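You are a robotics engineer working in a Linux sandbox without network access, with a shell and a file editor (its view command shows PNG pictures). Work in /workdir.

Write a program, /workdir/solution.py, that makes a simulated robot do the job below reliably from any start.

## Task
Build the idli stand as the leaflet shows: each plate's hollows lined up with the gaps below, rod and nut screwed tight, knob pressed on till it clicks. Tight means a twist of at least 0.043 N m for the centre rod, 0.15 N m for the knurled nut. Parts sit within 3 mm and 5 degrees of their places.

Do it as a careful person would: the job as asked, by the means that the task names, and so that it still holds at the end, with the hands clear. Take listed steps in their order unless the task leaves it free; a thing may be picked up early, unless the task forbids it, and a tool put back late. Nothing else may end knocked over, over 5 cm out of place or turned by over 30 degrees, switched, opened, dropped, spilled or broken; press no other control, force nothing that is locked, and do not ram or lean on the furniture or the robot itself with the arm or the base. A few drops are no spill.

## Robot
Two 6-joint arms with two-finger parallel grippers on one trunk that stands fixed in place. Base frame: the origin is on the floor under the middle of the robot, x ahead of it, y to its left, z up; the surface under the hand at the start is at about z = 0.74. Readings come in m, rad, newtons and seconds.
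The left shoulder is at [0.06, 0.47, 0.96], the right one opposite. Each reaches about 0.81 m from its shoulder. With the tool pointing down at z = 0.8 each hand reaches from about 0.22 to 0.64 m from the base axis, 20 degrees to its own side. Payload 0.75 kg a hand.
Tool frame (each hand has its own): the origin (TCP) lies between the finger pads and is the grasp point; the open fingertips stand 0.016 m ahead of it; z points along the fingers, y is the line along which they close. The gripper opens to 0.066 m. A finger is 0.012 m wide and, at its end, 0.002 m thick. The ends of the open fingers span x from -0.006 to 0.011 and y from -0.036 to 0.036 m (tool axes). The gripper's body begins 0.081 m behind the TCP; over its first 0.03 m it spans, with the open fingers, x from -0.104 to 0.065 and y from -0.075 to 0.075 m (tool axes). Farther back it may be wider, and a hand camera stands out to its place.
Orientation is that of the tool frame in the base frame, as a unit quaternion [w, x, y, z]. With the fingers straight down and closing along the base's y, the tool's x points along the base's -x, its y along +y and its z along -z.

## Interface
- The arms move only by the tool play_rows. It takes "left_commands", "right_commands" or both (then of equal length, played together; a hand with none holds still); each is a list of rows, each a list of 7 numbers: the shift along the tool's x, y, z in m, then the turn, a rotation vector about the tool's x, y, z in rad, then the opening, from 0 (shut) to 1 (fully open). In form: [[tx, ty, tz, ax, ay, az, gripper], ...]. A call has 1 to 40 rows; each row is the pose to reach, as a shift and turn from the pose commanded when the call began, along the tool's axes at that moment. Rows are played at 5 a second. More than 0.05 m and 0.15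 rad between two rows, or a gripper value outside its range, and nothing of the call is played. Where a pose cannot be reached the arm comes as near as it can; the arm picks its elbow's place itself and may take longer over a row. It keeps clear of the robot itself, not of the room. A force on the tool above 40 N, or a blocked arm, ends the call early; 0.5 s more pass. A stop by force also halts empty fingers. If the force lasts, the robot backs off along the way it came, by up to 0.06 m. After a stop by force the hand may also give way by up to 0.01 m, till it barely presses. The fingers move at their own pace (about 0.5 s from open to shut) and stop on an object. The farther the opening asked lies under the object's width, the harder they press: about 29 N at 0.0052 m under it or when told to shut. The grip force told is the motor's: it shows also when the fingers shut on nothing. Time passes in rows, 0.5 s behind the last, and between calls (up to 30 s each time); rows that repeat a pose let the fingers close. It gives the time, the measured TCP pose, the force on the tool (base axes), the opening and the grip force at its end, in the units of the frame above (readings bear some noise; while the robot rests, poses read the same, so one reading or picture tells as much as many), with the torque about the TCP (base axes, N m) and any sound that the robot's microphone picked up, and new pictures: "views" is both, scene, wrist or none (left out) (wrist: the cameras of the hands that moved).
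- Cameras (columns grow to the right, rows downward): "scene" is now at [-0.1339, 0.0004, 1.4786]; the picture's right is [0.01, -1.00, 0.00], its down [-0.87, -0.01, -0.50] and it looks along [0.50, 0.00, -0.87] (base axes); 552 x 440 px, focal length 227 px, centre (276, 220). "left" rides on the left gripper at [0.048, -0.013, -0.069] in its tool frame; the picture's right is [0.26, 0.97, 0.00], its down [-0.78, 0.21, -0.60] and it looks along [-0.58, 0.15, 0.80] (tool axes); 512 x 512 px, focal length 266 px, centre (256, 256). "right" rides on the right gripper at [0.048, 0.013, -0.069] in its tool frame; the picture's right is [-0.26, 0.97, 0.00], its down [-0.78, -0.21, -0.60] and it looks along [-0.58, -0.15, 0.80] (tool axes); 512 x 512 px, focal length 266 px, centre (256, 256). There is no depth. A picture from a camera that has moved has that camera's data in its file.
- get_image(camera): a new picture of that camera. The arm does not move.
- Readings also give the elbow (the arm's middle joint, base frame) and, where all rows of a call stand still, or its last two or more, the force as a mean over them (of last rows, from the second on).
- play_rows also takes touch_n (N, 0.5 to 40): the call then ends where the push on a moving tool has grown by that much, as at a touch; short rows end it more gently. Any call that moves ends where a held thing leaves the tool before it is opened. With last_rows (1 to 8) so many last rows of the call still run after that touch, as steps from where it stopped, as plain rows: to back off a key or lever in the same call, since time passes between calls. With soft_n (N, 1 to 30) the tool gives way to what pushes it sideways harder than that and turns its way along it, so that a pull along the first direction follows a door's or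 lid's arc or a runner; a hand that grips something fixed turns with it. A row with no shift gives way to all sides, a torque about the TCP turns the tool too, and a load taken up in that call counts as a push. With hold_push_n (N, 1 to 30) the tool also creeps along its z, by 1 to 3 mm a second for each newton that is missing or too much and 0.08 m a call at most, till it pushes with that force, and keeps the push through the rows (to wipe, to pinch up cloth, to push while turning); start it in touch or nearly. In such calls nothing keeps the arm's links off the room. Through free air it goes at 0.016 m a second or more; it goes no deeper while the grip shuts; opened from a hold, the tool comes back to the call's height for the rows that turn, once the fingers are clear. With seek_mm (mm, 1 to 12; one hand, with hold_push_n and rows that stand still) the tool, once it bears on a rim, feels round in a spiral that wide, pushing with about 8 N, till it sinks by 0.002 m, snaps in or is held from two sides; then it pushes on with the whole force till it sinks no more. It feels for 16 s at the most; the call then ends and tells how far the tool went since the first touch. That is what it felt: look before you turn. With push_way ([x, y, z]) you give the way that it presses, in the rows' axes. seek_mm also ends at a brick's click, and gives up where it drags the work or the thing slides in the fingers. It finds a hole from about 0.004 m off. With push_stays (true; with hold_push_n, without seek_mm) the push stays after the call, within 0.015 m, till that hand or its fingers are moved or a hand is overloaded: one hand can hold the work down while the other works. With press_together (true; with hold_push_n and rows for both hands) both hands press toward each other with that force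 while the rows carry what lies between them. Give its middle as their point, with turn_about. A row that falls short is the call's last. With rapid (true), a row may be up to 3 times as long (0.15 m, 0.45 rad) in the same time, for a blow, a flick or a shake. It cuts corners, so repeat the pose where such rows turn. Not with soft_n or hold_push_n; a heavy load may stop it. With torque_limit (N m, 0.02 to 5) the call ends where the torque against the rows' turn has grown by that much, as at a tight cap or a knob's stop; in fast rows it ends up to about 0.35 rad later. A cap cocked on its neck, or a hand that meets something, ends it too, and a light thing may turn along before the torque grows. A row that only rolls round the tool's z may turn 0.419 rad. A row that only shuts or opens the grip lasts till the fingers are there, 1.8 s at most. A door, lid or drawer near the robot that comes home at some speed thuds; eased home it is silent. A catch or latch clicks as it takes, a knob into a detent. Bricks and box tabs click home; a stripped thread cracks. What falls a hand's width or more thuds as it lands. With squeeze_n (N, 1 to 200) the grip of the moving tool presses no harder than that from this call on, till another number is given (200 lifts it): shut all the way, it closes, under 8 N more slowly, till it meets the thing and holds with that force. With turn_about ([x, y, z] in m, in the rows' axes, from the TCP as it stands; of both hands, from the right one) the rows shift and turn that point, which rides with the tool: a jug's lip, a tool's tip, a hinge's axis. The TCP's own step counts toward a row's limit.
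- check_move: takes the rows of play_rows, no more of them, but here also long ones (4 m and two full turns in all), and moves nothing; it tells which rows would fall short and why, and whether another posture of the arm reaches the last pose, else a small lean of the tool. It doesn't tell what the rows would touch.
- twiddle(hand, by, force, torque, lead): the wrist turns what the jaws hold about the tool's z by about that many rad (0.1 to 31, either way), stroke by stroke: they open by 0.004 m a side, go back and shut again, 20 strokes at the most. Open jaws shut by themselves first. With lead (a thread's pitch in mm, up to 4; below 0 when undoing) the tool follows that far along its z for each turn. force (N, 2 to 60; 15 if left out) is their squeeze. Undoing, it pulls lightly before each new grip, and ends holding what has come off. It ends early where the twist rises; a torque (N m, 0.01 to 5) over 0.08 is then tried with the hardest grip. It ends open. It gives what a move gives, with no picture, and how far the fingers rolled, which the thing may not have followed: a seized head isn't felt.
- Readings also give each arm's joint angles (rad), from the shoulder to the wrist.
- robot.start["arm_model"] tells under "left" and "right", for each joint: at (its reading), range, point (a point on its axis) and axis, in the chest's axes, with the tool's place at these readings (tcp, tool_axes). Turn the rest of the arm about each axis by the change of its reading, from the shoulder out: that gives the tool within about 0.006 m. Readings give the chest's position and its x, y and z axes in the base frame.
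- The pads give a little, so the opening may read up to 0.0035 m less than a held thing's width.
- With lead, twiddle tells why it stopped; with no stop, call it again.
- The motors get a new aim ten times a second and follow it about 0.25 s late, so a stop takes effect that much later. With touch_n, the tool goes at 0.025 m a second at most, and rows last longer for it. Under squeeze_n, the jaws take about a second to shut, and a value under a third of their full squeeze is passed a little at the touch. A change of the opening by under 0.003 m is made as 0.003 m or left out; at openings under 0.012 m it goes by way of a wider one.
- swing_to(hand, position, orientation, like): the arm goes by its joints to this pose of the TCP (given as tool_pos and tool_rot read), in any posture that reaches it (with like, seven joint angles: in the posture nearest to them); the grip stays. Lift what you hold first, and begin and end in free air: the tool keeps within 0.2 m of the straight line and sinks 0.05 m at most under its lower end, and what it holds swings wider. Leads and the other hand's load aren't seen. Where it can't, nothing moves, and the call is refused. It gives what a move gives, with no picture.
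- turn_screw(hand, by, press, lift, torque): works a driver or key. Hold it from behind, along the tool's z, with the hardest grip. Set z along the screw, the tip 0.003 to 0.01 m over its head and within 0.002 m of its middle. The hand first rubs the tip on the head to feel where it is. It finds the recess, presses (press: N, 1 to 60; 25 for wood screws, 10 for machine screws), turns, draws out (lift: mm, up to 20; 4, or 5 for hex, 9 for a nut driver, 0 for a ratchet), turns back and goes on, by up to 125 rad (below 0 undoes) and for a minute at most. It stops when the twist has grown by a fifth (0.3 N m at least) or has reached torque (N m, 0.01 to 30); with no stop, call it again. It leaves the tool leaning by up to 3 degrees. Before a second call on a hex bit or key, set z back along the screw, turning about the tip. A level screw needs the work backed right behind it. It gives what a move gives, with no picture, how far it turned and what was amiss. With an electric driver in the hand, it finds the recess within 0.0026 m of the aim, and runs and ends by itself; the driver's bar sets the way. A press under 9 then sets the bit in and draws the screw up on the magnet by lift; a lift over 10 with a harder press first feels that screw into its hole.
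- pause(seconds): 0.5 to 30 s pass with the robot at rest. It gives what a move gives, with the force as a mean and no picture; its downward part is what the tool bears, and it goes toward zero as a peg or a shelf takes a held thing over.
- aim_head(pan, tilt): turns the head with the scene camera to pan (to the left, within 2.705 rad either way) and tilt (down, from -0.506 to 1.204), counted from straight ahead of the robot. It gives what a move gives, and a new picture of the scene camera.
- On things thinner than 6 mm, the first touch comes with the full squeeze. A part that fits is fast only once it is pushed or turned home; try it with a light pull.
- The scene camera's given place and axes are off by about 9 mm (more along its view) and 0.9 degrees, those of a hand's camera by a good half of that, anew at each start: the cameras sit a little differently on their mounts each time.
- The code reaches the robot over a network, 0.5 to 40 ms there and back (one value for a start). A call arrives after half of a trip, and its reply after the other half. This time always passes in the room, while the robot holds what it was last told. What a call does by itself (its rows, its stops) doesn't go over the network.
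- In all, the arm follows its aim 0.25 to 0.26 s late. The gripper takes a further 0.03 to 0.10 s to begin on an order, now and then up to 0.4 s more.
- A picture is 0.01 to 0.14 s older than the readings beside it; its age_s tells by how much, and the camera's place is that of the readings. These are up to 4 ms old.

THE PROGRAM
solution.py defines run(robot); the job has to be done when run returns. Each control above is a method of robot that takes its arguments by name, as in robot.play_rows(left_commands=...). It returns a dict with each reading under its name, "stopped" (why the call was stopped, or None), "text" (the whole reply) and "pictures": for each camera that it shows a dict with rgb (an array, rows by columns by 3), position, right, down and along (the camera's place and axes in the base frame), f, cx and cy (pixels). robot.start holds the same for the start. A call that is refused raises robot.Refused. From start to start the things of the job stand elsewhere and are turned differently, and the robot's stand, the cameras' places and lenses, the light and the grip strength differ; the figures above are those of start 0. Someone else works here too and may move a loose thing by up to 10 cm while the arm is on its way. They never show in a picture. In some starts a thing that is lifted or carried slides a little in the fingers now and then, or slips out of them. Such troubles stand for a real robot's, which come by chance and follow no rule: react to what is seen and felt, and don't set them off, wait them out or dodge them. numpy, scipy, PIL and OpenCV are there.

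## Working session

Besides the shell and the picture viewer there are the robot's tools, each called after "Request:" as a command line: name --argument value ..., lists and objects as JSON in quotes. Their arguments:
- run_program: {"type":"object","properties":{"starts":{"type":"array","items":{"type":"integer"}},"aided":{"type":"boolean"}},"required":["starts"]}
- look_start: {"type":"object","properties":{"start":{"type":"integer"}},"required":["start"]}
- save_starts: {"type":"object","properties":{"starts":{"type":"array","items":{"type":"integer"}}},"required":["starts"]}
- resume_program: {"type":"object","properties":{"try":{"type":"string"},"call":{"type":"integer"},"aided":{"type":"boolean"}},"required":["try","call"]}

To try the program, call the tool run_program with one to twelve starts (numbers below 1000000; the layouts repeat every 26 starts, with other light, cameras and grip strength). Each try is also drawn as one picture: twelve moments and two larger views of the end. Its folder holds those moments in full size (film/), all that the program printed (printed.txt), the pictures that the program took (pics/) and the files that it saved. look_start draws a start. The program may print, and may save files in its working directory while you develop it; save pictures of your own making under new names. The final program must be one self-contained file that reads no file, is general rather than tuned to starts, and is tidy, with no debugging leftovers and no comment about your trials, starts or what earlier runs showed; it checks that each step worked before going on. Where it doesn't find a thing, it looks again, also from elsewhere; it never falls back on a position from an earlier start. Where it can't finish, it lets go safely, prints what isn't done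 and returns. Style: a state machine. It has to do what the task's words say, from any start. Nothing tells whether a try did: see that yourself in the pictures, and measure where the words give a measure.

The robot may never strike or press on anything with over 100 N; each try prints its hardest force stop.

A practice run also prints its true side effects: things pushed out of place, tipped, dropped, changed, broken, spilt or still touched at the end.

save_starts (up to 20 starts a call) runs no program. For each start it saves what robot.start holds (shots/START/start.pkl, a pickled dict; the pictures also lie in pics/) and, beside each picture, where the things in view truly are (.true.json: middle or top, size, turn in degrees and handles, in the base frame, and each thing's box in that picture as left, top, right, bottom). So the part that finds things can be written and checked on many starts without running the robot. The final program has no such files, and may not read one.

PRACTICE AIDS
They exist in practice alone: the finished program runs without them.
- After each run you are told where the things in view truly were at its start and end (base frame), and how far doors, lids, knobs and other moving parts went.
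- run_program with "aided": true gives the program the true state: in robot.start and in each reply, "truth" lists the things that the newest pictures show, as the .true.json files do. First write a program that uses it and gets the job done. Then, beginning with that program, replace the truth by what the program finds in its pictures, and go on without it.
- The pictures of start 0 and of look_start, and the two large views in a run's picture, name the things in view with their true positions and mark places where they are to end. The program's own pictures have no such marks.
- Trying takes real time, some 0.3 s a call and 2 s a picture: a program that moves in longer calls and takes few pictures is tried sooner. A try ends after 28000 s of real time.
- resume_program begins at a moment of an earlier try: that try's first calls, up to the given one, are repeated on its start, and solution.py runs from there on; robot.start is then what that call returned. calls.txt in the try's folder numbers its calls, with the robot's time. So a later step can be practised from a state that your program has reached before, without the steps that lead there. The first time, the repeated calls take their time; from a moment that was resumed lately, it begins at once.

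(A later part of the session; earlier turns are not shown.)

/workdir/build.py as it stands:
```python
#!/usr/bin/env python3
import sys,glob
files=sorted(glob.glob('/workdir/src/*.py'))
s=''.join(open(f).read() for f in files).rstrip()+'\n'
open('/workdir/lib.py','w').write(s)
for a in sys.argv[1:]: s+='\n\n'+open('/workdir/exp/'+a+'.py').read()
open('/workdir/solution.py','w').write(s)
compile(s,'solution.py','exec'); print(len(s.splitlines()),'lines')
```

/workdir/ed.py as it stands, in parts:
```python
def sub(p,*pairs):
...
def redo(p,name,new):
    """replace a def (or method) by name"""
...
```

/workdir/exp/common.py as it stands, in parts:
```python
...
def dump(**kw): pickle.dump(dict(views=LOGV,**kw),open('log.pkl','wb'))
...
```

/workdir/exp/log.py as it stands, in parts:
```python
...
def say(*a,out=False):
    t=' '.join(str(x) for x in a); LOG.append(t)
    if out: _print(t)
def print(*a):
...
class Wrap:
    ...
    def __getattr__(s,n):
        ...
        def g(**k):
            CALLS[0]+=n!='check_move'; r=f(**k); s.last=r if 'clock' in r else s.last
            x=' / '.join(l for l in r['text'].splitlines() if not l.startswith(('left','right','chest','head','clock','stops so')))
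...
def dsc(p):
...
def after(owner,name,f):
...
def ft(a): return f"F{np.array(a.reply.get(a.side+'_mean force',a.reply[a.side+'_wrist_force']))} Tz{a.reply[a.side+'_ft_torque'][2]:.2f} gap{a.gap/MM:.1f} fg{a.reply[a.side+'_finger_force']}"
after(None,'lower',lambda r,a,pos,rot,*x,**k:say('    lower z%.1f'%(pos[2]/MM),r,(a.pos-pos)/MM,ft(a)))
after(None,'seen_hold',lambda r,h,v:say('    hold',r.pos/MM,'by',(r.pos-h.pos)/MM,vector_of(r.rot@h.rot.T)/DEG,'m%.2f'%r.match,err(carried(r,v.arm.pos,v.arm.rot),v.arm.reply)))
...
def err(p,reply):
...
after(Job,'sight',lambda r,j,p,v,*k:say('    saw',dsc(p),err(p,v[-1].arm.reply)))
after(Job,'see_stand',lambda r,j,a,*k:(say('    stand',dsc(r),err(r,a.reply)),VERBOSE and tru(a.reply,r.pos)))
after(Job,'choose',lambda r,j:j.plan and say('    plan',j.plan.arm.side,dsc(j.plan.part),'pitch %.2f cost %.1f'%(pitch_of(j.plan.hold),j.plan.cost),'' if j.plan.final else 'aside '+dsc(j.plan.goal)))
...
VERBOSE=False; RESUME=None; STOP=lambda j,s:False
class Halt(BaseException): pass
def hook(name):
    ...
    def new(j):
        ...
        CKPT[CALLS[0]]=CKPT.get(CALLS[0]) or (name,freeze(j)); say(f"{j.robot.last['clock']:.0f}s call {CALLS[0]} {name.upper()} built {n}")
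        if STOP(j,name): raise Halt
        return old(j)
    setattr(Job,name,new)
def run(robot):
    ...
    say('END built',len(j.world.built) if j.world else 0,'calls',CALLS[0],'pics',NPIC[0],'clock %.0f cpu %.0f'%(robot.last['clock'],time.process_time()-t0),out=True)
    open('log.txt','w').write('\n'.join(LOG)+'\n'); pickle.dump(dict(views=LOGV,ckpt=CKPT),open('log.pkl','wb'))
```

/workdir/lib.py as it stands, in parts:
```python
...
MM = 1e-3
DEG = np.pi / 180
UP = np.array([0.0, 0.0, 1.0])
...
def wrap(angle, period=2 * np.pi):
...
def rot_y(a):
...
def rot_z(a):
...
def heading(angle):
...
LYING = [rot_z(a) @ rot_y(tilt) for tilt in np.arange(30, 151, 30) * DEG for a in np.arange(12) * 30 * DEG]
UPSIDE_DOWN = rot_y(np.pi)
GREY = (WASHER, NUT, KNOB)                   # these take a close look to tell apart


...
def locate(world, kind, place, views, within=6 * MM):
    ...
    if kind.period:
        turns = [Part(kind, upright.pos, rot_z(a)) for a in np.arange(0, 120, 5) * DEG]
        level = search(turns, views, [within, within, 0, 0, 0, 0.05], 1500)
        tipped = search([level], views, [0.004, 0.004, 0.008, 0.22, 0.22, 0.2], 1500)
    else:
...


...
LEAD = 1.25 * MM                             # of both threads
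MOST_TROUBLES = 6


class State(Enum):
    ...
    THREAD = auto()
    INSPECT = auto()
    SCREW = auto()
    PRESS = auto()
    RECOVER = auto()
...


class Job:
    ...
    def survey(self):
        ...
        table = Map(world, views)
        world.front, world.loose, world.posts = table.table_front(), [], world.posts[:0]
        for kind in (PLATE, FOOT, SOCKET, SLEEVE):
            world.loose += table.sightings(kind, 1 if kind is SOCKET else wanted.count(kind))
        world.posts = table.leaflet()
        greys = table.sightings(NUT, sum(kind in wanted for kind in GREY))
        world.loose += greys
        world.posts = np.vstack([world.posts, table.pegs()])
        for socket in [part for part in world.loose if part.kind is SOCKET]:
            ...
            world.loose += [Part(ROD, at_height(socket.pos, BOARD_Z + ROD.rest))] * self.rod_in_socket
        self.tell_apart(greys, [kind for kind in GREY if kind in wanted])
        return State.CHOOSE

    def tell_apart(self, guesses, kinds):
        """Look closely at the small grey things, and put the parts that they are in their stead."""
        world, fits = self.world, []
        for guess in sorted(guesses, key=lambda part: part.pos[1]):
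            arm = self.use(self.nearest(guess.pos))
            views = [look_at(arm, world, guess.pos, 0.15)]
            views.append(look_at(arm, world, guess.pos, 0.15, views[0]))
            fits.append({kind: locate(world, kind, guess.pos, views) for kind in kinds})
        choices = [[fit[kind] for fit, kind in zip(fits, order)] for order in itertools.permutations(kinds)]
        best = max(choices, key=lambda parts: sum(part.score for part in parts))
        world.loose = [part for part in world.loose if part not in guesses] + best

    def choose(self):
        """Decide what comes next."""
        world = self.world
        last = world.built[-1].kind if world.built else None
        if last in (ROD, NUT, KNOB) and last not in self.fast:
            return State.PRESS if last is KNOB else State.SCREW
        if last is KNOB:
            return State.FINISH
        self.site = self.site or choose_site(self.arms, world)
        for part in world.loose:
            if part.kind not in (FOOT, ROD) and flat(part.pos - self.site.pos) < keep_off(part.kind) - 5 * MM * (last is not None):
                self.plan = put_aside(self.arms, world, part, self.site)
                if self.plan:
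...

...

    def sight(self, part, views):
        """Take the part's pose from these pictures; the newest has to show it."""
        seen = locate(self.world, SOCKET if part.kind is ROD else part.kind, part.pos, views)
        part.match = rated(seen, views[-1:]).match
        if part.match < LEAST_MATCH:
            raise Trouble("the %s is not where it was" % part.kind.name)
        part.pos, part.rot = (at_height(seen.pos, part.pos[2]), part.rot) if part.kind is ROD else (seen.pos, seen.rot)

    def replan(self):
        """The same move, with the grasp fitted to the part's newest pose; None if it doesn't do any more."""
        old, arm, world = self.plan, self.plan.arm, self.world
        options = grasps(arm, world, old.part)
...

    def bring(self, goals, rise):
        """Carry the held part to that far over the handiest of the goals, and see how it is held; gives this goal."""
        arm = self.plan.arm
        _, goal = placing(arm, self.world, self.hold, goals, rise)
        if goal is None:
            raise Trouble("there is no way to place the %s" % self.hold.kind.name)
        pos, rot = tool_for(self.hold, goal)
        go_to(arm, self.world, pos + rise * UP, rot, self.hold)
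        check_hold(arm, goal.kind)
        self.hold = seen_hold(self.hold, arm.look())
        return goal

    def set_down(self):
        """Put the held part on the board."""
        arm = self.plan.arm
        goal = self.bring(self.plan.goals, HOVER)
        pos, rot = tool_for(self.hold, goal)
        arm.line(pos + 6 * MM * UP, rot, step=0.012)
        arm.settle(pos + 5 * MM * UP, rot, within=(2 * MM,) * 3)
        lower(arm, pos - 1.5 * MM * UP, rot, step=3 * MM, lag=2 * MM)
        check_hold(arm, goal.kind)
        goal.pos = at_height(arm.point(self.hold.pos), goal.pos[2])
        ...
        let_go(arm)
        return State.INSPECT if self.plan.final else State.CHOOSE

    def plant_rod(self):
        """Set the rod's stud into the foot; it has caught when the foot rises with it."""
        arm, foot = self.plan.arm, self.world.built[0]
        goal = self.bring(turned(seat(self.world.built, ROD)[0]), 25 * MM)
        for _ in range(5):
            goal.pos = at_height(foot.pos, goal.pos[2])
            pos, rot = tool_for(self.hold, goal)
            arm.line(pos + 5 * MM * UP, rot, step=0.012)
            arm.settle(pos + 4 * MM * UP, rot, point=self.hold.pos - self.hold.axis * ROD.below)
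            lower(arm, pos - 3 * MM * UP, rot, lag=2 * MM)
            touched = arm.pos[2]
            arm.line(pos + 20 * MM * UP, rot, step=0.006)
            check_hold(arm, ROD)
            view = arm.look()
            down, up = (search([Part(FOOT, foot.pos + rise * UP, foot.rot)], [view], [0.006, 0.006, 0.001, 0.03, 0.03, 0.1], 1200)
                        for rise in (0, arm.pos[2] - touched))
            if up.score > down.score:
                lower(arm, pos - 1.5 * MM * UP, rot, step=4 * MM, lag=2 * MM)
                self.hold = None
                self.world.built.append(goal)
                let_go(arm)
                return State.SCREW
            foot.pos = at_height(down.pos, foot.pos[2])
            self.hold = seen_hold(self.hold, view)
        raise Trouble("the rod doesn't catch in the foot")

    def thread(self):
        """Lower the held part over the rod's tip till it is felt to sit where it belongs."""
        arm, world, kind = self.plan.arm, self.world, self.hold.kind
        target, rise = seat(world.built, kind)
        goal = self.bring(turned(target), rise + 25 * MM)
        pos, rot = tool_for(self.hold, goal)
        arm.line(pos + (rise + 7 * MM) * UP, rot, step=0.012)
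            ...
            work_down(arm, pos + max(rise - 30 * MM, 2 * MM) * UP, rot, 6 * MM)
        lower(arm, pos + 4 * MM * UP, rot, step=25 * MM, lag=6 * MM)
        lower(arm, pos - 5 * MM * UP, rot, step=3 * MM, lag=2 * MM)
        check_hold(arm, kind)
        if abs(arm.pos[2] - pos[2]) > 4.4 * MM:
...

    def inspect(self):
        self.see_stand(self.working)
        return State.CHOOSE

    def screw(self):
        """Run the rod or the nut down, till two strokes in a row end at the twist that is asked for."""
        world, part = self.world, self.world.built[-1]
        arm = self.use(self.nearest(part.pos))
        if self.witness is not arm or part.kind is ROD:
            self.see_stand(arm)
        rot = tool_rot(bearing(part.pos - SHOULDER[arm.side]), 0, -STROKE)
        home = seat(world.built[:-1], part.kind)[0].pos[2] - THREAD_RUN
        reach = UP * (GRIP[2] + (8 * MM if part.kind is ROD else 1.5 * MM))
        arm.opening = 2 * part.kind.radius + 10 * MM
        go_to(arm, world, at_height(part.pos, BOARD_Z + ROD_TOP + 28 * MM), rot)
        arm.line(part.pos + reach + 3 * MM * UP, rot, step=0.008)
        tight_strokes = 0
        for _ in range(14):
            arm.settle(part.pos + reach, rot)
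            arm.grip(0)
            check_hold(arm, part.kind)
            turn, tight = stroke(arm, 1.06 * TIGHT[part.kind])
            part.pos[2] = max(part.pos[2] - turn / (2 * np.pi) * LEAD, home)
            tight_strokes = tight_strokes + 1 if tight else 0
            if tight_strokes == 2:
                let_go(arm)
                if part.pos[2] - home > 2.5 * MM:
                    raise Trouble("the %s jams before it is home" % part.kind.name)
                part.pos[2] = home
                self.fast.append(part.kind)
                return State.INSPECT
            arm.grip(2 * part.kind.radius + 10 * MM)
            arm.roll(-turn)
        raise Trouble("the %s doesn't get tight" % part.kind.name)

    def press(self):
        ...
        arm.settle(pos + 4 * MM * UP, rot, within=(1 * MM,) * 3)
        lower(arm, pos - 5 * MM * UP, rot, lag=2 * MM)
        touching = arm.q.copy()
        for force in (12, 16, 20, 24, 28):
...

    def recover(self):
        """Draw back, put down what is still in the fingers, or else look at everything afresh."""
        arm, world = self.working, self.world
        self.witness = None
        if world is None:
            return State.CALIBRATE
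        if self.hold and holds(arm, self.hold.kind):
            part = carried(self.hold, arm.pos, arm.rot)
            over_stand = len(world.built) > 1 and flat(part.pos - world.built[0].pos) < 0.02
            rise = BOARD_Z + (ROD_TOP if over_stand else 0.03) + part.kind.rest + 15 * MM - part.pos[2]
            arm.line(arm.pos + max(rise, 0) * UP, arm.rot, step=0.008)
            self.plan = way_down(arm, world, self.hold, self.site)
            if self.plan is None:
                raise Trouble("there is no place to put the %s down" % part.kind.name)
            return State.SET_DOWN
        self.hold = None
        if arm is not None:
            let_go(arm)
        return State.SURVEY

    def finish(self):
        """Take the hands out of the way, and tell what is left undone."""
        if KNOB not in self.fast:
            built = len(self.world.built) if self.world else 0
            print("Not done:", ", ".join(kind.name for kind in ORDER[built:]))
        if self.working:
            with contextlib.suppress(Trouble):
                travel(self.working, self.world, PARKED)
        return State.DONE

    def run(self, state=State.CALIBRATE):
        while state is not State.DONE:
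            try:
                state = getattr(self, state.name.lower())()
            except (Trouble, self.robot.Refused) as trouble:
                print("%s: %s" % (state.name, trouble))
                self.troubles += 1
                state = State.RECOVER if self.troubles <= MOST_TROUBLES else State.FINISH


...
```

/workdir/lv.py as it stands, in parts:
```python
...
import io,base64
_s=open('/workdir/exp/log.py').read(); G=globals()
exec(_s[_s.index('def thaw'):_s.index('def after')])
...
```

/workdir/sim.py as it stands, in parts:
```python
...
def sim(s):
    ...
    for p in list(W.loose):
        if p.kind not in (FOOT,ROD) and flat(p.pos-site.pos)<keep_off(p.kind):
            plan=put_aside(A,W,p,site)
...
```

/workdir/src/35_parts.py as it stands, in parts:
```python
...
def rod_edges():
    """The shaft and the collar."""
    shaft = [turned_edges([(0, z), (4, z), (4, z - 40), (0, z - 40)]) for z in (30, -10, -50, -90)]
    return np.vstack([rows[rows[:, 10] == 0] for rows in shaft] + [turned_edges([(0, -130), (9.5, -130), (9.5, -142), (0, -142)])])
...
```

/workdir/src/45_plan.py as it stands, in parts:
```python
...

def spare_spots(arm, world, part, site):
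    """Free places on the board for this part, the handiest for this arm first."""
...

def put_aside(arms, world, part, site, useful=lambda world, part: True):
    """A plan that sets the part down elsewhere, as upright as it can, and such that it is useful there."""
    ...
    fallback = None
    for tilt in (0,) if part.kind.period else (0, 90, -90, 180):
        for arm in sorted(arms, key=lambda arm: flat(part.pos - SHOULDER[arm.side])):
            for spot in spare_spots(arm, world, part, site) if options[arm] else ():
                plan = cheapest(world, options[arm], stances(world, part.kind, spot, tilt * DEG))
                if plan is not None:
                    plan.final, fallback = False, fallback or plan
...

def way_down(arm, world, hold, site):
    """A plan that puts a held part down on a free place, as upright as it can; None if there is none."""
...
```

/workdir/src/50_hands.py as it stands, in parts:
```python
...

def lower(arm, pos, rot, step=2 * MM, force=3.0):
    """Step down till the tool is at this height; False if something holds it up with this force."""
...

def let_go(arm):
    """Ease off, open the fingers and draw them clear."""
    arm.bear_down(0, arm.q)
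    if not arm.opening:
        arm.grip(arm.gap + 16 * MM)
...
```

```bash
cd /workdir; python3 - <<'E'
from ed import *
sub('35','[turned_edges([(0, z), (4, z), (4, z - 40), (0, z - 40)]) for z in (30, -10, -50, -90)]','[turned_edges([(0, z), (4, z), (4, z - 38), (0, z - 38)]) for z in (22, -16, -54, -92)]')
sub('60','''    INSPECT = auto()
''','''    INSPECT = auto()
    ALIGN = auto()
''','MOST_TROUBLES = 6\n','MOST_TROUBLES = 6                            # in a row, without any headway\n',
'''        world.front, world.loose, world.posts = table.table_front(), [], world.posts[:0]
''','''        known = [part for part in world.loose if part.kind in GREY]
        world.front, world.loose, world.posts = table.table_front(), [], world.posts[:0]
''',
'''        greys = table.sightings(NUT, sum(kind in wanted for kind in GREY))
        world.loose += greys
''','''        greys = table.sightings(NUT, 6)
        world.loose += greys
''',
'''        self.tell_apart(greys, [kind for kind in GREY if kind in wanted])
''','''        found = [part for part in known if any(flat(part.pos - guess.pos) < 8 * MM for guess in greys)]
        unknown = [guess for guess in greys if all(flat(part.pos - guess.pos) >= 8 * MM for part in found)]
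        found += self.tell_apart(unknown, [kind for kind in GREY if kind in wanted and all(p.kind is not kind for p in found)])
        world.loose = [part for part in world.loose if part not in greys] + found
''')
redo('60','tell_apart','''
    def tell_apart(self, guesses, kinds):
        """Look closely at the small grey things, the likeliest first, till these kinds are among them."""
        world, fits, best = self.world, [], []
        for guess in sorted(guesses[:len(kinds)], key=lambda part: part.pos[1]) + guesses[len(kinds):]:
            if len(best) == len(kinds):
                break
            arm = self.use(self.nearest(guess.pos))
            views = [look_at(arm, world, guess.pos, 0.15)]
            views.append(look_at(arm, world, guess.pos, 0.15, views[0]))
            fits.append({kind: locate(world, kind, guess.pos, views) for kind in kinds})
            choices = [[fit[kind] for fit, kind in zip(order, kinds) if fit and fit[kind].match > 2 * LEAST_MATCH]
                       for order in itertools.permutations(fits + [None] * (len(kinds) - 1), len(kinds))]
            best = max(choices, key=lambda parts: sum(part.score for part in parts))
        return best
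''')
redo('60','see_stand','''
    def see_stand(self, arm, view=None, whole=True):
        """Take the stand's place and turn from its topmost wide part; if not whole, the turn is that part's alone."""
        world = self.world
        wide = [part for part in world.built if part.kind.period][-1]
        view = view or look_at(arm, world, wide.pos, 0.21)
        seen = search([Part(wide.kind, wide.pos, rot) for rot in TURNS], [view], [0.008, 0.008, 0, 0, 0, 0.05], 2000)
        seen = polish(seen, [view], [0.003, 0.003, 0.4 * MM, 0, 0, 0.1])
        if seen.match < LEAST_MATCH:
            raise Trouble("the stand is not where it was")
        turn = rot_z(wrap(seen.yaw - wide.yaw, wide.kind.period))
        for part in world.built:
            part.pos = at_height(seen.pos, part.pos[2])
            part.rot = turn @ part.rot if whole or part is wide else part.rot
        self.witness = arm
        return seen
''')
sub('38','''UPSIDE_DOWN = rot_y(np.pi)
''','''UPSIDE_DOWN = rot_y(np.pi)
TURNS = [rot_z(a) for a in np.arange(0, 120, 5) * DEG]
''','''        turns = [Part(kind, upright.pos, rot_z(a)) for a in np.arange(0, 120, 5) * DEG]
        level = search(turns, views, [within, within, 0, 0, 0, 0.05], 1500)
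''','''        level = search([Part(kind, upright.pos, rot) for rot in TURNS], views, [within, within, 0, 0, 0, 0.05], 1500)
''')
redo('60','sight','''
    def sight(self, part, views):
        """Take the part's pose from these pictures; the newest has to show it. A rod stands where its socket is."""
        socketed = part.kind is ROD and self.rod_in_socket
        views = views[:1] if socketed else views
        seen = locate(self.world, SOCKET if socketed else part.kind, part.pos, views)
        part.match = rated(seen, views[-1:]).match
        if part.match < LEAST_MATCH:
            raise Trouble("the %s is not where it was" % part.kind.name)
        part.pos, part.rot = (at_height(seen.pos, part.pos[2]), part.rot) if socketed else (seen.pos, seen.rot)
''')
redo('60','bring','''
    def bring(self, goals, rise):
        """Carry the held part to that far over the handiest of the goals, and see how it is held.

        Gives this goal and the picture.
        """
        arm, kind = self.plan.arm, self.hold.kind
        _, goal = placing(arm, self.world, self.hold, goals, rise)
        if goal is None:
            raise Trouble("there is no way to place the %s" % kind.name)
        pos, rot = tool_for(self.hold, goal)
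        pos = pos + rise * UP
        if kind is ROD and self.plan.final:
            pos = pos + between_legs(self.world.built[0], pos + rot @ arm.mount[0], goal.pos + (rise - 0.13) * UP)
        go_to(arm, self.world, pos, rot, self.hold)
        check_hold(arm, kind)
        view = arm.look()
        self.hold = seen_hold(self.hold, view)
        return goal, view
''')
sub('50','''def lower(arm''','''def between_legs(foot, eye, collar):
    """The least shift of the hand that shows the rod's collar against the felt, not against the foot."""
    behind = collar + (collar - eye) * (collar[2] - BOARD_Z) / (eye[2] - collar[2])
    spots = [foot.pos + 0.05 * heading(foot.yaw + a * DEG) for a in (60, 180, 300)]
    return min((at_height(spot - behind, 0) for spot in spots), key=flat)


def lower(arm''')
sub('60','''        goal = self.bring(self.plan.goals, HOVER)
''','''        goal, _ = self.bring(self.plan.goals, HOVER)
''','''        lower(arm, pos - 1.5 * MM * UP, rot, step=3 * MM, lag=2 * MM)
''','''        lower(arm, pos - 2 * MM * UP, rot, step=3 * MM, force=2)
''','''        goal = self.bring(turned(target), rise + 25 * MM)
''','''        goal, _ = self.bring(turned(target), rise + 25 * MM)
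''','step=25 * MM, lag=6 * MM)','step=25 * MM)','''        lower(arm, pos - 5 * MM * UP, rot, step=3 * MM, lag=2 * MM)
''','''        lower(arm, pos - 5 * MM * UP, rot, step=3 * MM)
''','''        lower(arm, pos - 5 * MM * UP, rot, lag=2 * MM)
        touching''','''        lower(arm, pos - 5 * MM * UP, rot)
        touching''',
'''        return State.INSPECT if self.plan.final else State.CHOOSE
''','''        return State.INSPECT if self.plan.final else State.CHOOSE
''')
redo('60','plant_rod','''
    def plant_rod(self):
        """Set the rod's stud into the foot; it has caught when the foot rises with it."""
        arm, world, foot = self.plan.arm, self.world, self.world.built[0]
        for attempt in range(6):
            goal, view = self.bring(turned(seat(world.built, ROD)[0]), HOVER)
            hide(view, [carried(self.hold, arm.pos, arm.rot)], 0)
            self.see_stand(arm, view)
            goal.pos = at_height(foot.pos, goal.pos[2]) + heading(2.4 * attempt) * 2 * MM * (attempt > 1)
            pos, rot = tool_for(self.hold, goal)
            arm.line(pos + 30 * MM * UP, rot, step=0.012)
            arm.line(pos + 9 * MM * UP, rot, step=0.008)
            arm.settle(pos + 8 * MM * UP, rot, point=self.hold.pos - self.hold.axis * ROD.below)
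            lower(arm, pos - 6 * MM * UP, rot, step=3 * MM, force=2)
            touched = arm.pos
            arm.line(touched + 20 * MM * UP, rot, step=0.006)
            check_hold(arm, ROD)
            view = arm.look()
            down, up = (search([Part(FOOT, foot.pos + rise * UP, foot.rot)], [view], [0.006, 0.006, 0.001, 0.03, 0.03, 0.1], 1200)
                        for rise in (0, arm.pos[2] - touched[2]))
            if up.score > down.score:
                lower(arm, touched - 1 * MM * UP, rot, step=5 * MM, force=2)
                self.hold = None
                world.built.append(goal)
                let_go(arm)
                return State.SCREW
        raise Trouble("the rod doesn't catch in the foot")
''')
redo('38','hide','''
def hide(view, parts, margin=7 * MM):
    """Mark the pixels that these parts cover as hidden."""
    mask = view.hidden.astype(np.uint8)
    for part in parts:
        spheres = part.spheres()
        centres = part.pos + spheres[:, :3] @ part.rot.T
        depths = (centres - view.pos) @ view.axes[2]
        for pixel, depth, radius in zip(view.project(centres), depths, spheres[:, 3] + margin):
            if depth > 0.03:
                cv2.circle(mask, pixel.round().astype(int).tolist(), int(1.3 * view.f * radius / depth) + 2, 1, -1)
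    view.hidden, view.maps = mask > 0, {}
''')
redo('60','inspect','''
    def inspect(self):
        """Look at the stand; a plate just put on has to be turned right."""
        built = self.world.built
        self.see_stand(self.working, whole=built[-1].kind is not PLATE)
        return State.CHOOSE

    def misturn(self):
        """How far the last part, if it is a plate, has to turn to lie right."""
        *below, last = self.world.built
        return wrap(seat(below, PLATE)[0].yaw - last.yaw, PLATE.period) if last.kind is PLATE else 0.0

    def align(self):
        """Turn the top plate on the rod till its hollows lie over the gaps below."""
        world, plate = self.world, self.world.built[-1]
        goal = Part(PLATE, plate.pos, rot_z(self.misturn()) @ plate.rot)
        plan = cheapest(world, [plan for arm in self.arms for plan in grasps(arm, world, plate)], [goal])
        if plan is None:
            raise Trouble("there is no way to turn the plate")
        arm = self.use(plan.arm)
        if self.witness is not arm:
            self.see_stand(arm)
            return State.CHOOSE
        arm.opening = opening_for(PLATE)
        go_to(arm, world, plan.pos + HOVER * UP, plan.rot)
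        pos, rot = tool_for(close_on(arm, plate, plan.pos, plan.rot), goal)
        arm.line(arm.pos + 5 * MM * UP, arm.rot)
        arm.line(pos + 5 * MM * UP, rot, step=0.01)
        lower(arm, pos - 2 * MM * UP, rot, step=3 * MM)
        plate.rot = goal.rot
        let_go(arm)
        self.troubles += 1
        return State.INSPECT
''')
sub('60','''        if last is KNOB:
            return State.FINISH
''','''        if last is KNOB:
            return State.FINISH
        if last is PLATE and abs(self.misturn()) > 2.5 * DEG:
            return State.ALIGN
''')
redo('60','recover','''
    def recover(self):
        """Draw back, put down what is still in the fingers, or else look at everything afresh."""
        arm, world = self.working, self.world
        self.witness = None
        if world is None:
            return State.CALIBRATE
        if self.hold and holds(arm, self.hold.kind):
            part = carried(self.hold, arm.pos, arm.rot)
            over_stand = len(world.built) > 1 and flat(part.pos - world.built[0].pos) < 0.02
            rise = BOARD_Z + (ROD_TOP if over_stand else 0.03) + part.kind.rest + 15 * MM - part.pos[2]
            if rise > 0:
                arm.line(arm.pos + rise * UP, arm.rot, step=0.008)
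            if part.kind is ROD and self.plan.final:
                return State.PLANT_ROD
            self.plan = way_down(world, self.plan, self.hold, self.site)
            return State.SET_DOWN
        self.hold = None
        if arm is not None:
            let_go(arm)
        return State.SURVEY
''')
redo('45','way_down','''
def way_down(world, plan, hold, site):
    """A plan that puts the held part down on a free place, as upright as it can, or else where it came from."""
    arm, part = plan.arm, plan.part
    choices = (stances(world, part.kind, spot, tilt) for tilt in resting_tilts(part.kind)
               for spot in spare_spots(arm, world, part, site))
    goals = next((goals for goals in choices if placing(arm, world, hold, goals)[1]), [part])
    return Plan(arm, part, plan.pos, plan.rot, 0.0, goals[0], goals, final=False)
''')
sub('45','''def put_aside(''','''def resting_tilts(kind):
    """How far a part may be tipped over when it is put down, the best first."""
    return np.array([0] if kind.period else [94, -94] if kind is ROD else [0, 90, -90, 180]) * DEG


def put_aside(''','''    for tilt in (0,) if part.kind.period else (0, 90, -90, 180):
        for arm in sorted''','''    for tilt in resting_tilts(part.kind):
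        for arm in sorted''','spot, tilt * DEG))\n                if plan','spot, tilt))\n                if plan')
redo('60','finish','''
    def finish(self):
        """Put down what is still held, take the hands out of the way, and tell what is left undone."""
        built = self.world.built if self.world else []
        undone = [part.kind.name + " not made fast" for part in built if part.kind in (ROD, NUT, KNOB) and part.kind not in self.fast]
        undone += [kind.name + " not put on" for kind in ORDER[len(built):]]
        if undone:
            print("Not done:", ", ".join(undone))
        arm = self.working
        if arm and not arm.opening:
            with contextlib.suppress(Trouble, self.robot.Refused):
                lower(arm, at_height(arm.pos, BOARD_Z + 0.015), arm.rot, step=6 * MM)
            with contextlib.suppress(Trouble, self.robot.Refused):
                let_go(arm)
        if arm:
            with contextlib.suppress(Trouble, self.robot.Refused):
                travel(arm, self.world, PARKED)
        return State.DONE
''')
sub('60','''    def run(self, state=State.CALIBRATE):
        while state is not State.DONE:
            try:
                state = getattr(self, state.name.lower())()
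            except (Trouble, self.robot.Refused) as trouble:
                print("%s: %s" % (state.name, trouble))
                self.troubles += 1
                state = State.RECOVER if self.troubles <= MOST_TROUBLES else State.FINISH
''','''    def headway(self):
        return len(self.world.built) + len(self.fast) if self.world else 0

    def run(self, state=State.CALIBRATE):
        while state is not State.DONE:
            before = self.headway()
            try:
                state = getattr(self, state.name.lower())()
            except (Trouble, self.robot.Refused) as trouble:
                print("%s: %s" % (state.name, trouble))
                self.troubles, state = self.troubles + 1, State.RECOVER
            if self.headway() > before:
                self.troubles = 0
            if self.troubles > MOST_TROUBLES and state is not State.DONE:
                state = State.FINISH
''','''                let_go(arm)
                return State.CHOOSE
        raise Trouble("the knob''','''                let_go(arm)
                arm.opening = FULL_OPENING
                return State.CHOOSE
        raise Trouble("the knob''')
# harness
sub('exp/log.py',"""    t=' '.join(str(x) for x in a); LOG.append(t)
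""","""    t=' '.join(str(x) for x in a); LOGF.write(t+'\\n')
""","LOG=[]","LOGF=open('log.txt','w',buffering=1)","CALLS[0]+=n!='check_move'","CALLS[0]+=1",
"    open('log.txt','w').write('\\n'.join(LOG)+'\\n'); pickle.dump(dict(views=LOGV,ckpt=CKPT),open('log.pkl','wb'))","    dump()",
"        if STOP(j,name): raise Halt\n","        if name=='choose': dump()\n        if STOP(j,name): raise Halt\n",
"class Halt(","def dump(): pickle.dump(dict(views=LOGV,ckpt=CKPT),open('log.pkl','wb'))\nclass Halt(",
"""after(None,'lower',lambda r,a,pos,rot,*x,**k:say('    lower z%.1f'%(pos[2]/MM),r,(a.pos-pos)/MM,ft(a)))""",
"""STEPS=[]
after(Arm,'line',lambda r,a,pos,rot,**k:k.get('free',True) or STEPS.append('%.0f:%.0f/%.0f'%(a.pos[2]/MM,(a.pos[2]-pos[2])/MM,a.push)))
after(None,'lower',lambda r,a,pos,rot,*x,**k:(say('    lower z%.1f'%(pos[2]/MM),r,(a.pos-pos)/MM,'free%.1f'%a.free_push,*STEPS),STEPS.clear()))""",
"after(Job,'see_stand',lambda r,j,a,*k:","after(Job,'see_stand',lambda r,j,a,*x,**k:",
"say('    stand',dsc(r),err(r,a.reply))","say('    stand',dsc(r),err(r,a.reply),'mis%.1f'%(j.misturn()/DEG))")
E
./build.py; OMP_NUM_THREADS=1 timeout 550 python3 sim.py "range(0,26,2)" > /tmp/s0 & OMP_NUM_THREADS=1 timeout 550 python3 sim.py "range(1,26,2)" > /tmp/s1; wait; cat /tmp/s0 /tmp/s1 | sort -n | sed -E 's/ [a-z]{2}[LR]-?[0-9.]+\/[0-2]\.[0-9]( |$)/ /g;s/ [a-z]{2}[LR]-?[0-9.]+\/[0-2]\.[0-9]( |$)/ /g' | tr -s ' '
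```

```text
1905 lines
0 site[375 -90] [0.64, 0.49] slR0.0/0.0* slR0.1/0.0* | slR0.9/1.4 slL0.8/1.5 slL0.7/1.5 48s
1 site[426 99] [0.52, 0.68] | slL0.9/2.0 slR0.8/1.6 slL0.9/2.3 45s
2 site[415 70] [0.53, 0.65] slL0.0/0.0* | slL1.2/1.9 slR0.7/1.5 slR0.7/1.9 37s
3 site[432 142] [0.5, 0.72] | slL0.9/2.1 slR0.9/2.8 - 28s
4 site[325 70] [0.48, 0.6] slL0.0/0.1* | slL0.9/2.0 slL0.7/1.6 slR0.7/2.6 50s
5 site[415 70] [0.53, 0.65] | slR0.9/1.8 slR0.7/1.5 slL0.7/1.6 50s
6 site[326 28] [0.52, 0.56] nuR0.0/0.0* | slR0.9/2.1 slL0.8/1.7 slR0.7/3.6 knR2.5/3.6* 48s
7 site[ 435 -130] [0.71, 0.51] | slR0.9/2.0 slR0.7/1.6 slR-1.2/2.9 41s
8 site[ 420 -124] [0.69, 0.5] | slR0.9/1.4 slR0.7/1.5 slL-0.9/1.8 30s
9 site[379 84] [0.5, 0.64] slR0.1/0.0* | slR0.9/2.0 slL0.8/1.5 slL0.7/1.6 44s
10 site[402 103] [0.5, 0.67] slL0.0/0.1* slL0.0/0.1* | slR0.9/2.1 slL0.8/1.6 slL0.0/0.6* knL0.5/0.6 50s
11 site[325 120] [0.44, 0.65] slL0.0/0.0* | slL0.9/1.9 slR0.8/1.5 slR1.2/2.0 47s
12 site[325 -40] [0.57, 0.51] | slL0.9/2.0 slR0.7/2.1 FAILsleeve FAILsleeve 30s
13 site[445 120] [0.52, 0.7] | slL0.9/1.8 slL0.7/1.7 slL0.7/1.9 42s
14 site[407 -78] [0.65, 0.52] | slR0.9/2.0 slR0.8/1.7 slL-0.8/5.0 36s
15 site[405 70] [0.53, 0.64] | slR0.9/2.0 slL0.8/2.0 slL0.5/0.8* - 31s
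16 site[365 70] [0.5, 0.62] | slR0.9/1.9 slL0.7/2.2 slR0.0/0.3* knR2.5/3.3* 29s
17 site[376 -83] [0.64, 0.5] slR0.0/0.1* | slR0.9/2.0 slL0.8/1.5 slR0.8/1.5 29s
18 site[325 50] [0.5, 0.58] slL0.0/0.2* | slL0.9/2.0 slR0.8/1.5 slL-0.3/3.0 34s
19 site[379 76] [0.51, 0.63] slL0.1/0.0* | slR0.9/2.0 slL0.7/1.7 slR1.3/2.1 29s
20 site[ 416 -150] [0.71, 0.48] slR0.0/0.0* | slR1.2/1.8 slR0.8/1.5 slR0.7/2.0 29s
21 site[375 160] [0.44, 0.7] nuL0.0/0.0* knL0.7/0.8* | slL0.9/1.4 slL0.8/1.5 - 30s
22 site[425 120] [0.51, 0.69] slL0.0/0.0* | slL0.9/1.5 slL0.8/1.8 slR0.8/1.6 33s
23 site[370 32] [0.54, 0.59] slL0.7/1.9* | slL1.2/1.9 slR0.7/1.6 slR0.7/1.5 38s
24 site[385 86] [0.5, 0.64] | slR-0.9/1.9 slR0.8/1.5 slL-0.8/3.8 28s
25 site[ 325 -140] [0.67, 0.42] slR0.0/0.0* | slR0.9/2.0 slR0.7/1.6 slL0.7/3.1 - 30s
```

```bash
cd /workdir; cat > t.py <<'E'
from sim import *
for s in (12,14,24,3):
    W,A=mk(s); print(s,'board',W.board[:2]*1e3)
    for p in W.loose:
        if p.kind in (SLEEVE,) or s==3:
            G=[grasps(a,W,p) for a in A]
            if s==3 or p.pos[0]<.33 or p.axis[2]<.9: print('  ',p.kind.name,(p.pos*1e3).round(),p.axis.round(1),[(len(g),*(np.round([min(pitch(x.hold) for x in g),max(pitch(x.hold) for x in g)],1).tolist() if g else ())) for g in G])
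E
OMP_NUM_THREADS=1 python3 t.py
```

```text
12 board [ 445. -100.]
   sleeve [262.  88. 748.] [-1.  0.  0.] [(6, -1.5, 1.6), (1, 1.6, 1.6)]
   sleeve [ 305. -304.  760.] [0. 0. 1.] [(0,), (319, -0.8, 0.9)]
14 board [438. -49.]
   sleeve [297. -72. 760.] [0. 0. 1.] [(119, -0.6, 0.6), (313, -0.8, 0.9)]
   sleeve [287.  67. 760.] [0. 0. 1.] [(28, -0.6, 0.9), (17, -0.4, 0.8)]
24 board [445.  16.]
   sleeve [316. -35. 760.] [0. 0. 1.] [(206, -0.6, 0.9), (316, -0.8, 0.9)]
   sleeve [286. 118. 760.] [0. 0. 1.] [(62, -0.8, 0.9), (42, -0.8, 0.9)]
   sleeve [257. -70. 748.] [-1.  0.  0.] [(3, -1.5, 1.6), (11, -1.5, 1.6)]
3 board [ 496. -107.]
   foot [ 536. -106.  774.] [0. 0. 1.] [(0,), (103, 0.0, 0.9)]
   plate [577. 244. 770.] [0. 0. 1.] [(181, 0.0, 0.9), (0,)]
   sleeve [315.   3. 748.] [0. 0. 1.] [(11, 0.0, 0.6), (12, 0.0, 0.6)]
   plate [373. 301. 771.] [0.  0.1 1. ] [(222, -0.0, 0.9), (0,)]
   sleeve [ 342. -101.  760.] [0. 0. 1.] [(59, -0.8, 1.0), (348, -0.8, 0.9)]
   plate [568.  69. 770.] [0. 0. 1.] [(45, 0.4, 0.9), (0,)]
   plate [ 630. -521.  770.] [ 0.  -0.2  1. ] [(0,), (109, -0.0, 0.9)]
   sleeve [ 369. -339.  760.] [0. 0. 1.] [(0,), (353, -0.8, 0.9)]
   plate [ 401. -546.  769.] [ 0.  -0.2  1. ] [(0,), (157, -0.0, 0.9)]
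   sleeve [ 404. -427.  760.] [0. 0. 1.] [(0,), (336, -0.8, 0.9)]
   washer [ 497. -242.  763.] [0. 0. 1.] [(0,), (381, -0.8, 0.9)]
   rod [394.  17. 903.] [0. 0. 1.] [(279, -1.0, 1.0), (194, -1.0, 1.0)]
   nut [ 562. -211.  760.] [0. 0. 1.] [(0,), (272, -0.8, 0.9)]
   knob [ 379. -222.  773.] [0. 0. 1.] [(0,), (460, -0.9, 1.0)]
```

```bash
cd /workdir; python3 - <<'E'
from ed import *
sub('45','''def spare_spots(''','''def in_the_way(arms, world, part, site):
    """Whether the part lies where the stand is to be, or where the stand will keep the hands from it."""
    distance = flat(part.pos - site.pos)
    if part.kind in (FOOT, ROD) or distance > 0.25:
        return False
    if world.built:
        return distance < keep_off(part.kind) - 5 * MM
    later = copy.copy(world)
    later.posts = np.vstack([world.posts, [*site.pos[:2], PLATE.extent, BOARD_Z + ROD_TOP - 0.04]])
    later.loose = [other for other in world.loose if other.kind not in (FOOT, ROD)]
    return distance < keep_off(part.kind) or all(len(grasps(arm, later, part)) < 8 for arm in arms)


def spare_spots(''')
sub('60','''            if part.kind not in (FOOT, ROD) and flat(part.pos - self.site.pos) < keep_off(part.kind) - 5 * MM * (last is not None):
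''','''            if in_the_way(self.arms, world, part, self.site):
''')
sub('sim.py',"if p.kind not in (FOOT,ROD) and flat(p.pos-site.pos)<keep_off(p.kind):","if in_the_way(A,W,p,site):")
E
./build.py; OMP_NUM_THREADS=1 timeout 550 python3 sim.py "(12,14,24)" > /tmp/s0 & OMP_NUM_THREADS=1 timeout 550 python3 sim.py "(3,6,25)" > /tmp/s1; wait; cat /tmp/s0 /tmp/s1 | sort -n; ./build.py log
```

```text
1918 lines
3 site[432 142] [0.5, 0.72] NOCLEAR | foR0.8/2.2 roL0.3/0.0 plL0.9/1.3 slL0.9/2.1 plL0.9/1.3 slL0.7/1.8 plL0.5/1.5 slR0.9/2.8 plR0.9/2.1 slR0.9/2.9 plR0.9/1.6 - waR0.9/1.6 nuR0.9/1.8 knR0.9/1.2 28s
6 site[326  28] [0.52, 0.56] nuR0.0/0.0* | foR0.3/0.5 roL0.0/0.0 plL0.9/1.2 slR0.9/2.1 plR0.9/1.2 slR0.8/1.6 plL0.9/1.2 slL0.8/1.7 plL0.4/1.4 slL0.7/2.1 plR0.5/1.3 slR0.7/3.6 waR0.3/1.0 nuR0.3/0.3 knR2.5/3.6* knR0.8/1.2 45s
12 site[325 -40] [0.57, 0.51] slL1.6/0.2* | foR0.1/0.2 roR0.3/0.0 plR0.9/1.2 slL1.0/1.2 plL0.9/1.1 slR0.7/1.7 plL0.5/1.3 slL0.7/1.7 plR0.5/1.4 slR-0.5/1.9 plL0.5/1.3 - waR0.0/0.7 nuR0.0/0.0 knR0.5/0.4 34s
14 site[407 -78] [0.65, 0.52] slR0.0/0.0* | foR0.0/0.0 roR0.4/0.4 plR0.9/1.1 slR0.9/2.0 plL0.9/1.2 slL0.8/1.5 plL0.9/1.2 slR0.8/1.5 plR0.4/1.5 slR0.7/1.7 plL0.7/1.5 slL0.7/1.7 waR0.8/1.2 nuR0.1/0.1 knR0.8/0.8 42s
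24 site[385  86] [0.5, 0.64] slL0.0/0.1* | foR0.4/0.2 roL0.0/0.0 plL0.9/1.2 slR-0.9/1.9 plR0.9/1.2 slR0.8/1.5 plL0.9/1.2 slR0.8/1.5 plR0.7/1.3 slR0.7/1.6 plL0.0/1.3 slL0.8/1.5 waR0.7/0.9 nuL0.5/0.2 knR0.7/0.3 36s
25 site[ 325 -140] [0.67, 0.42] slR0.0/0.0* | foR0.1/0.2 roR0.4/0.4 plR0.9/1.2 slR0.9/2.0 plL0.9/1.2 slR0.7/1.6 plL0.8/1.4 slR0.7/1.6 plR0.4/1.6 slL0.7/3.1 plL0.7/1.6 - waR0.8/1.2 nuL0.7/0.6 knR0.1/0.0 34s
2017 lines
```

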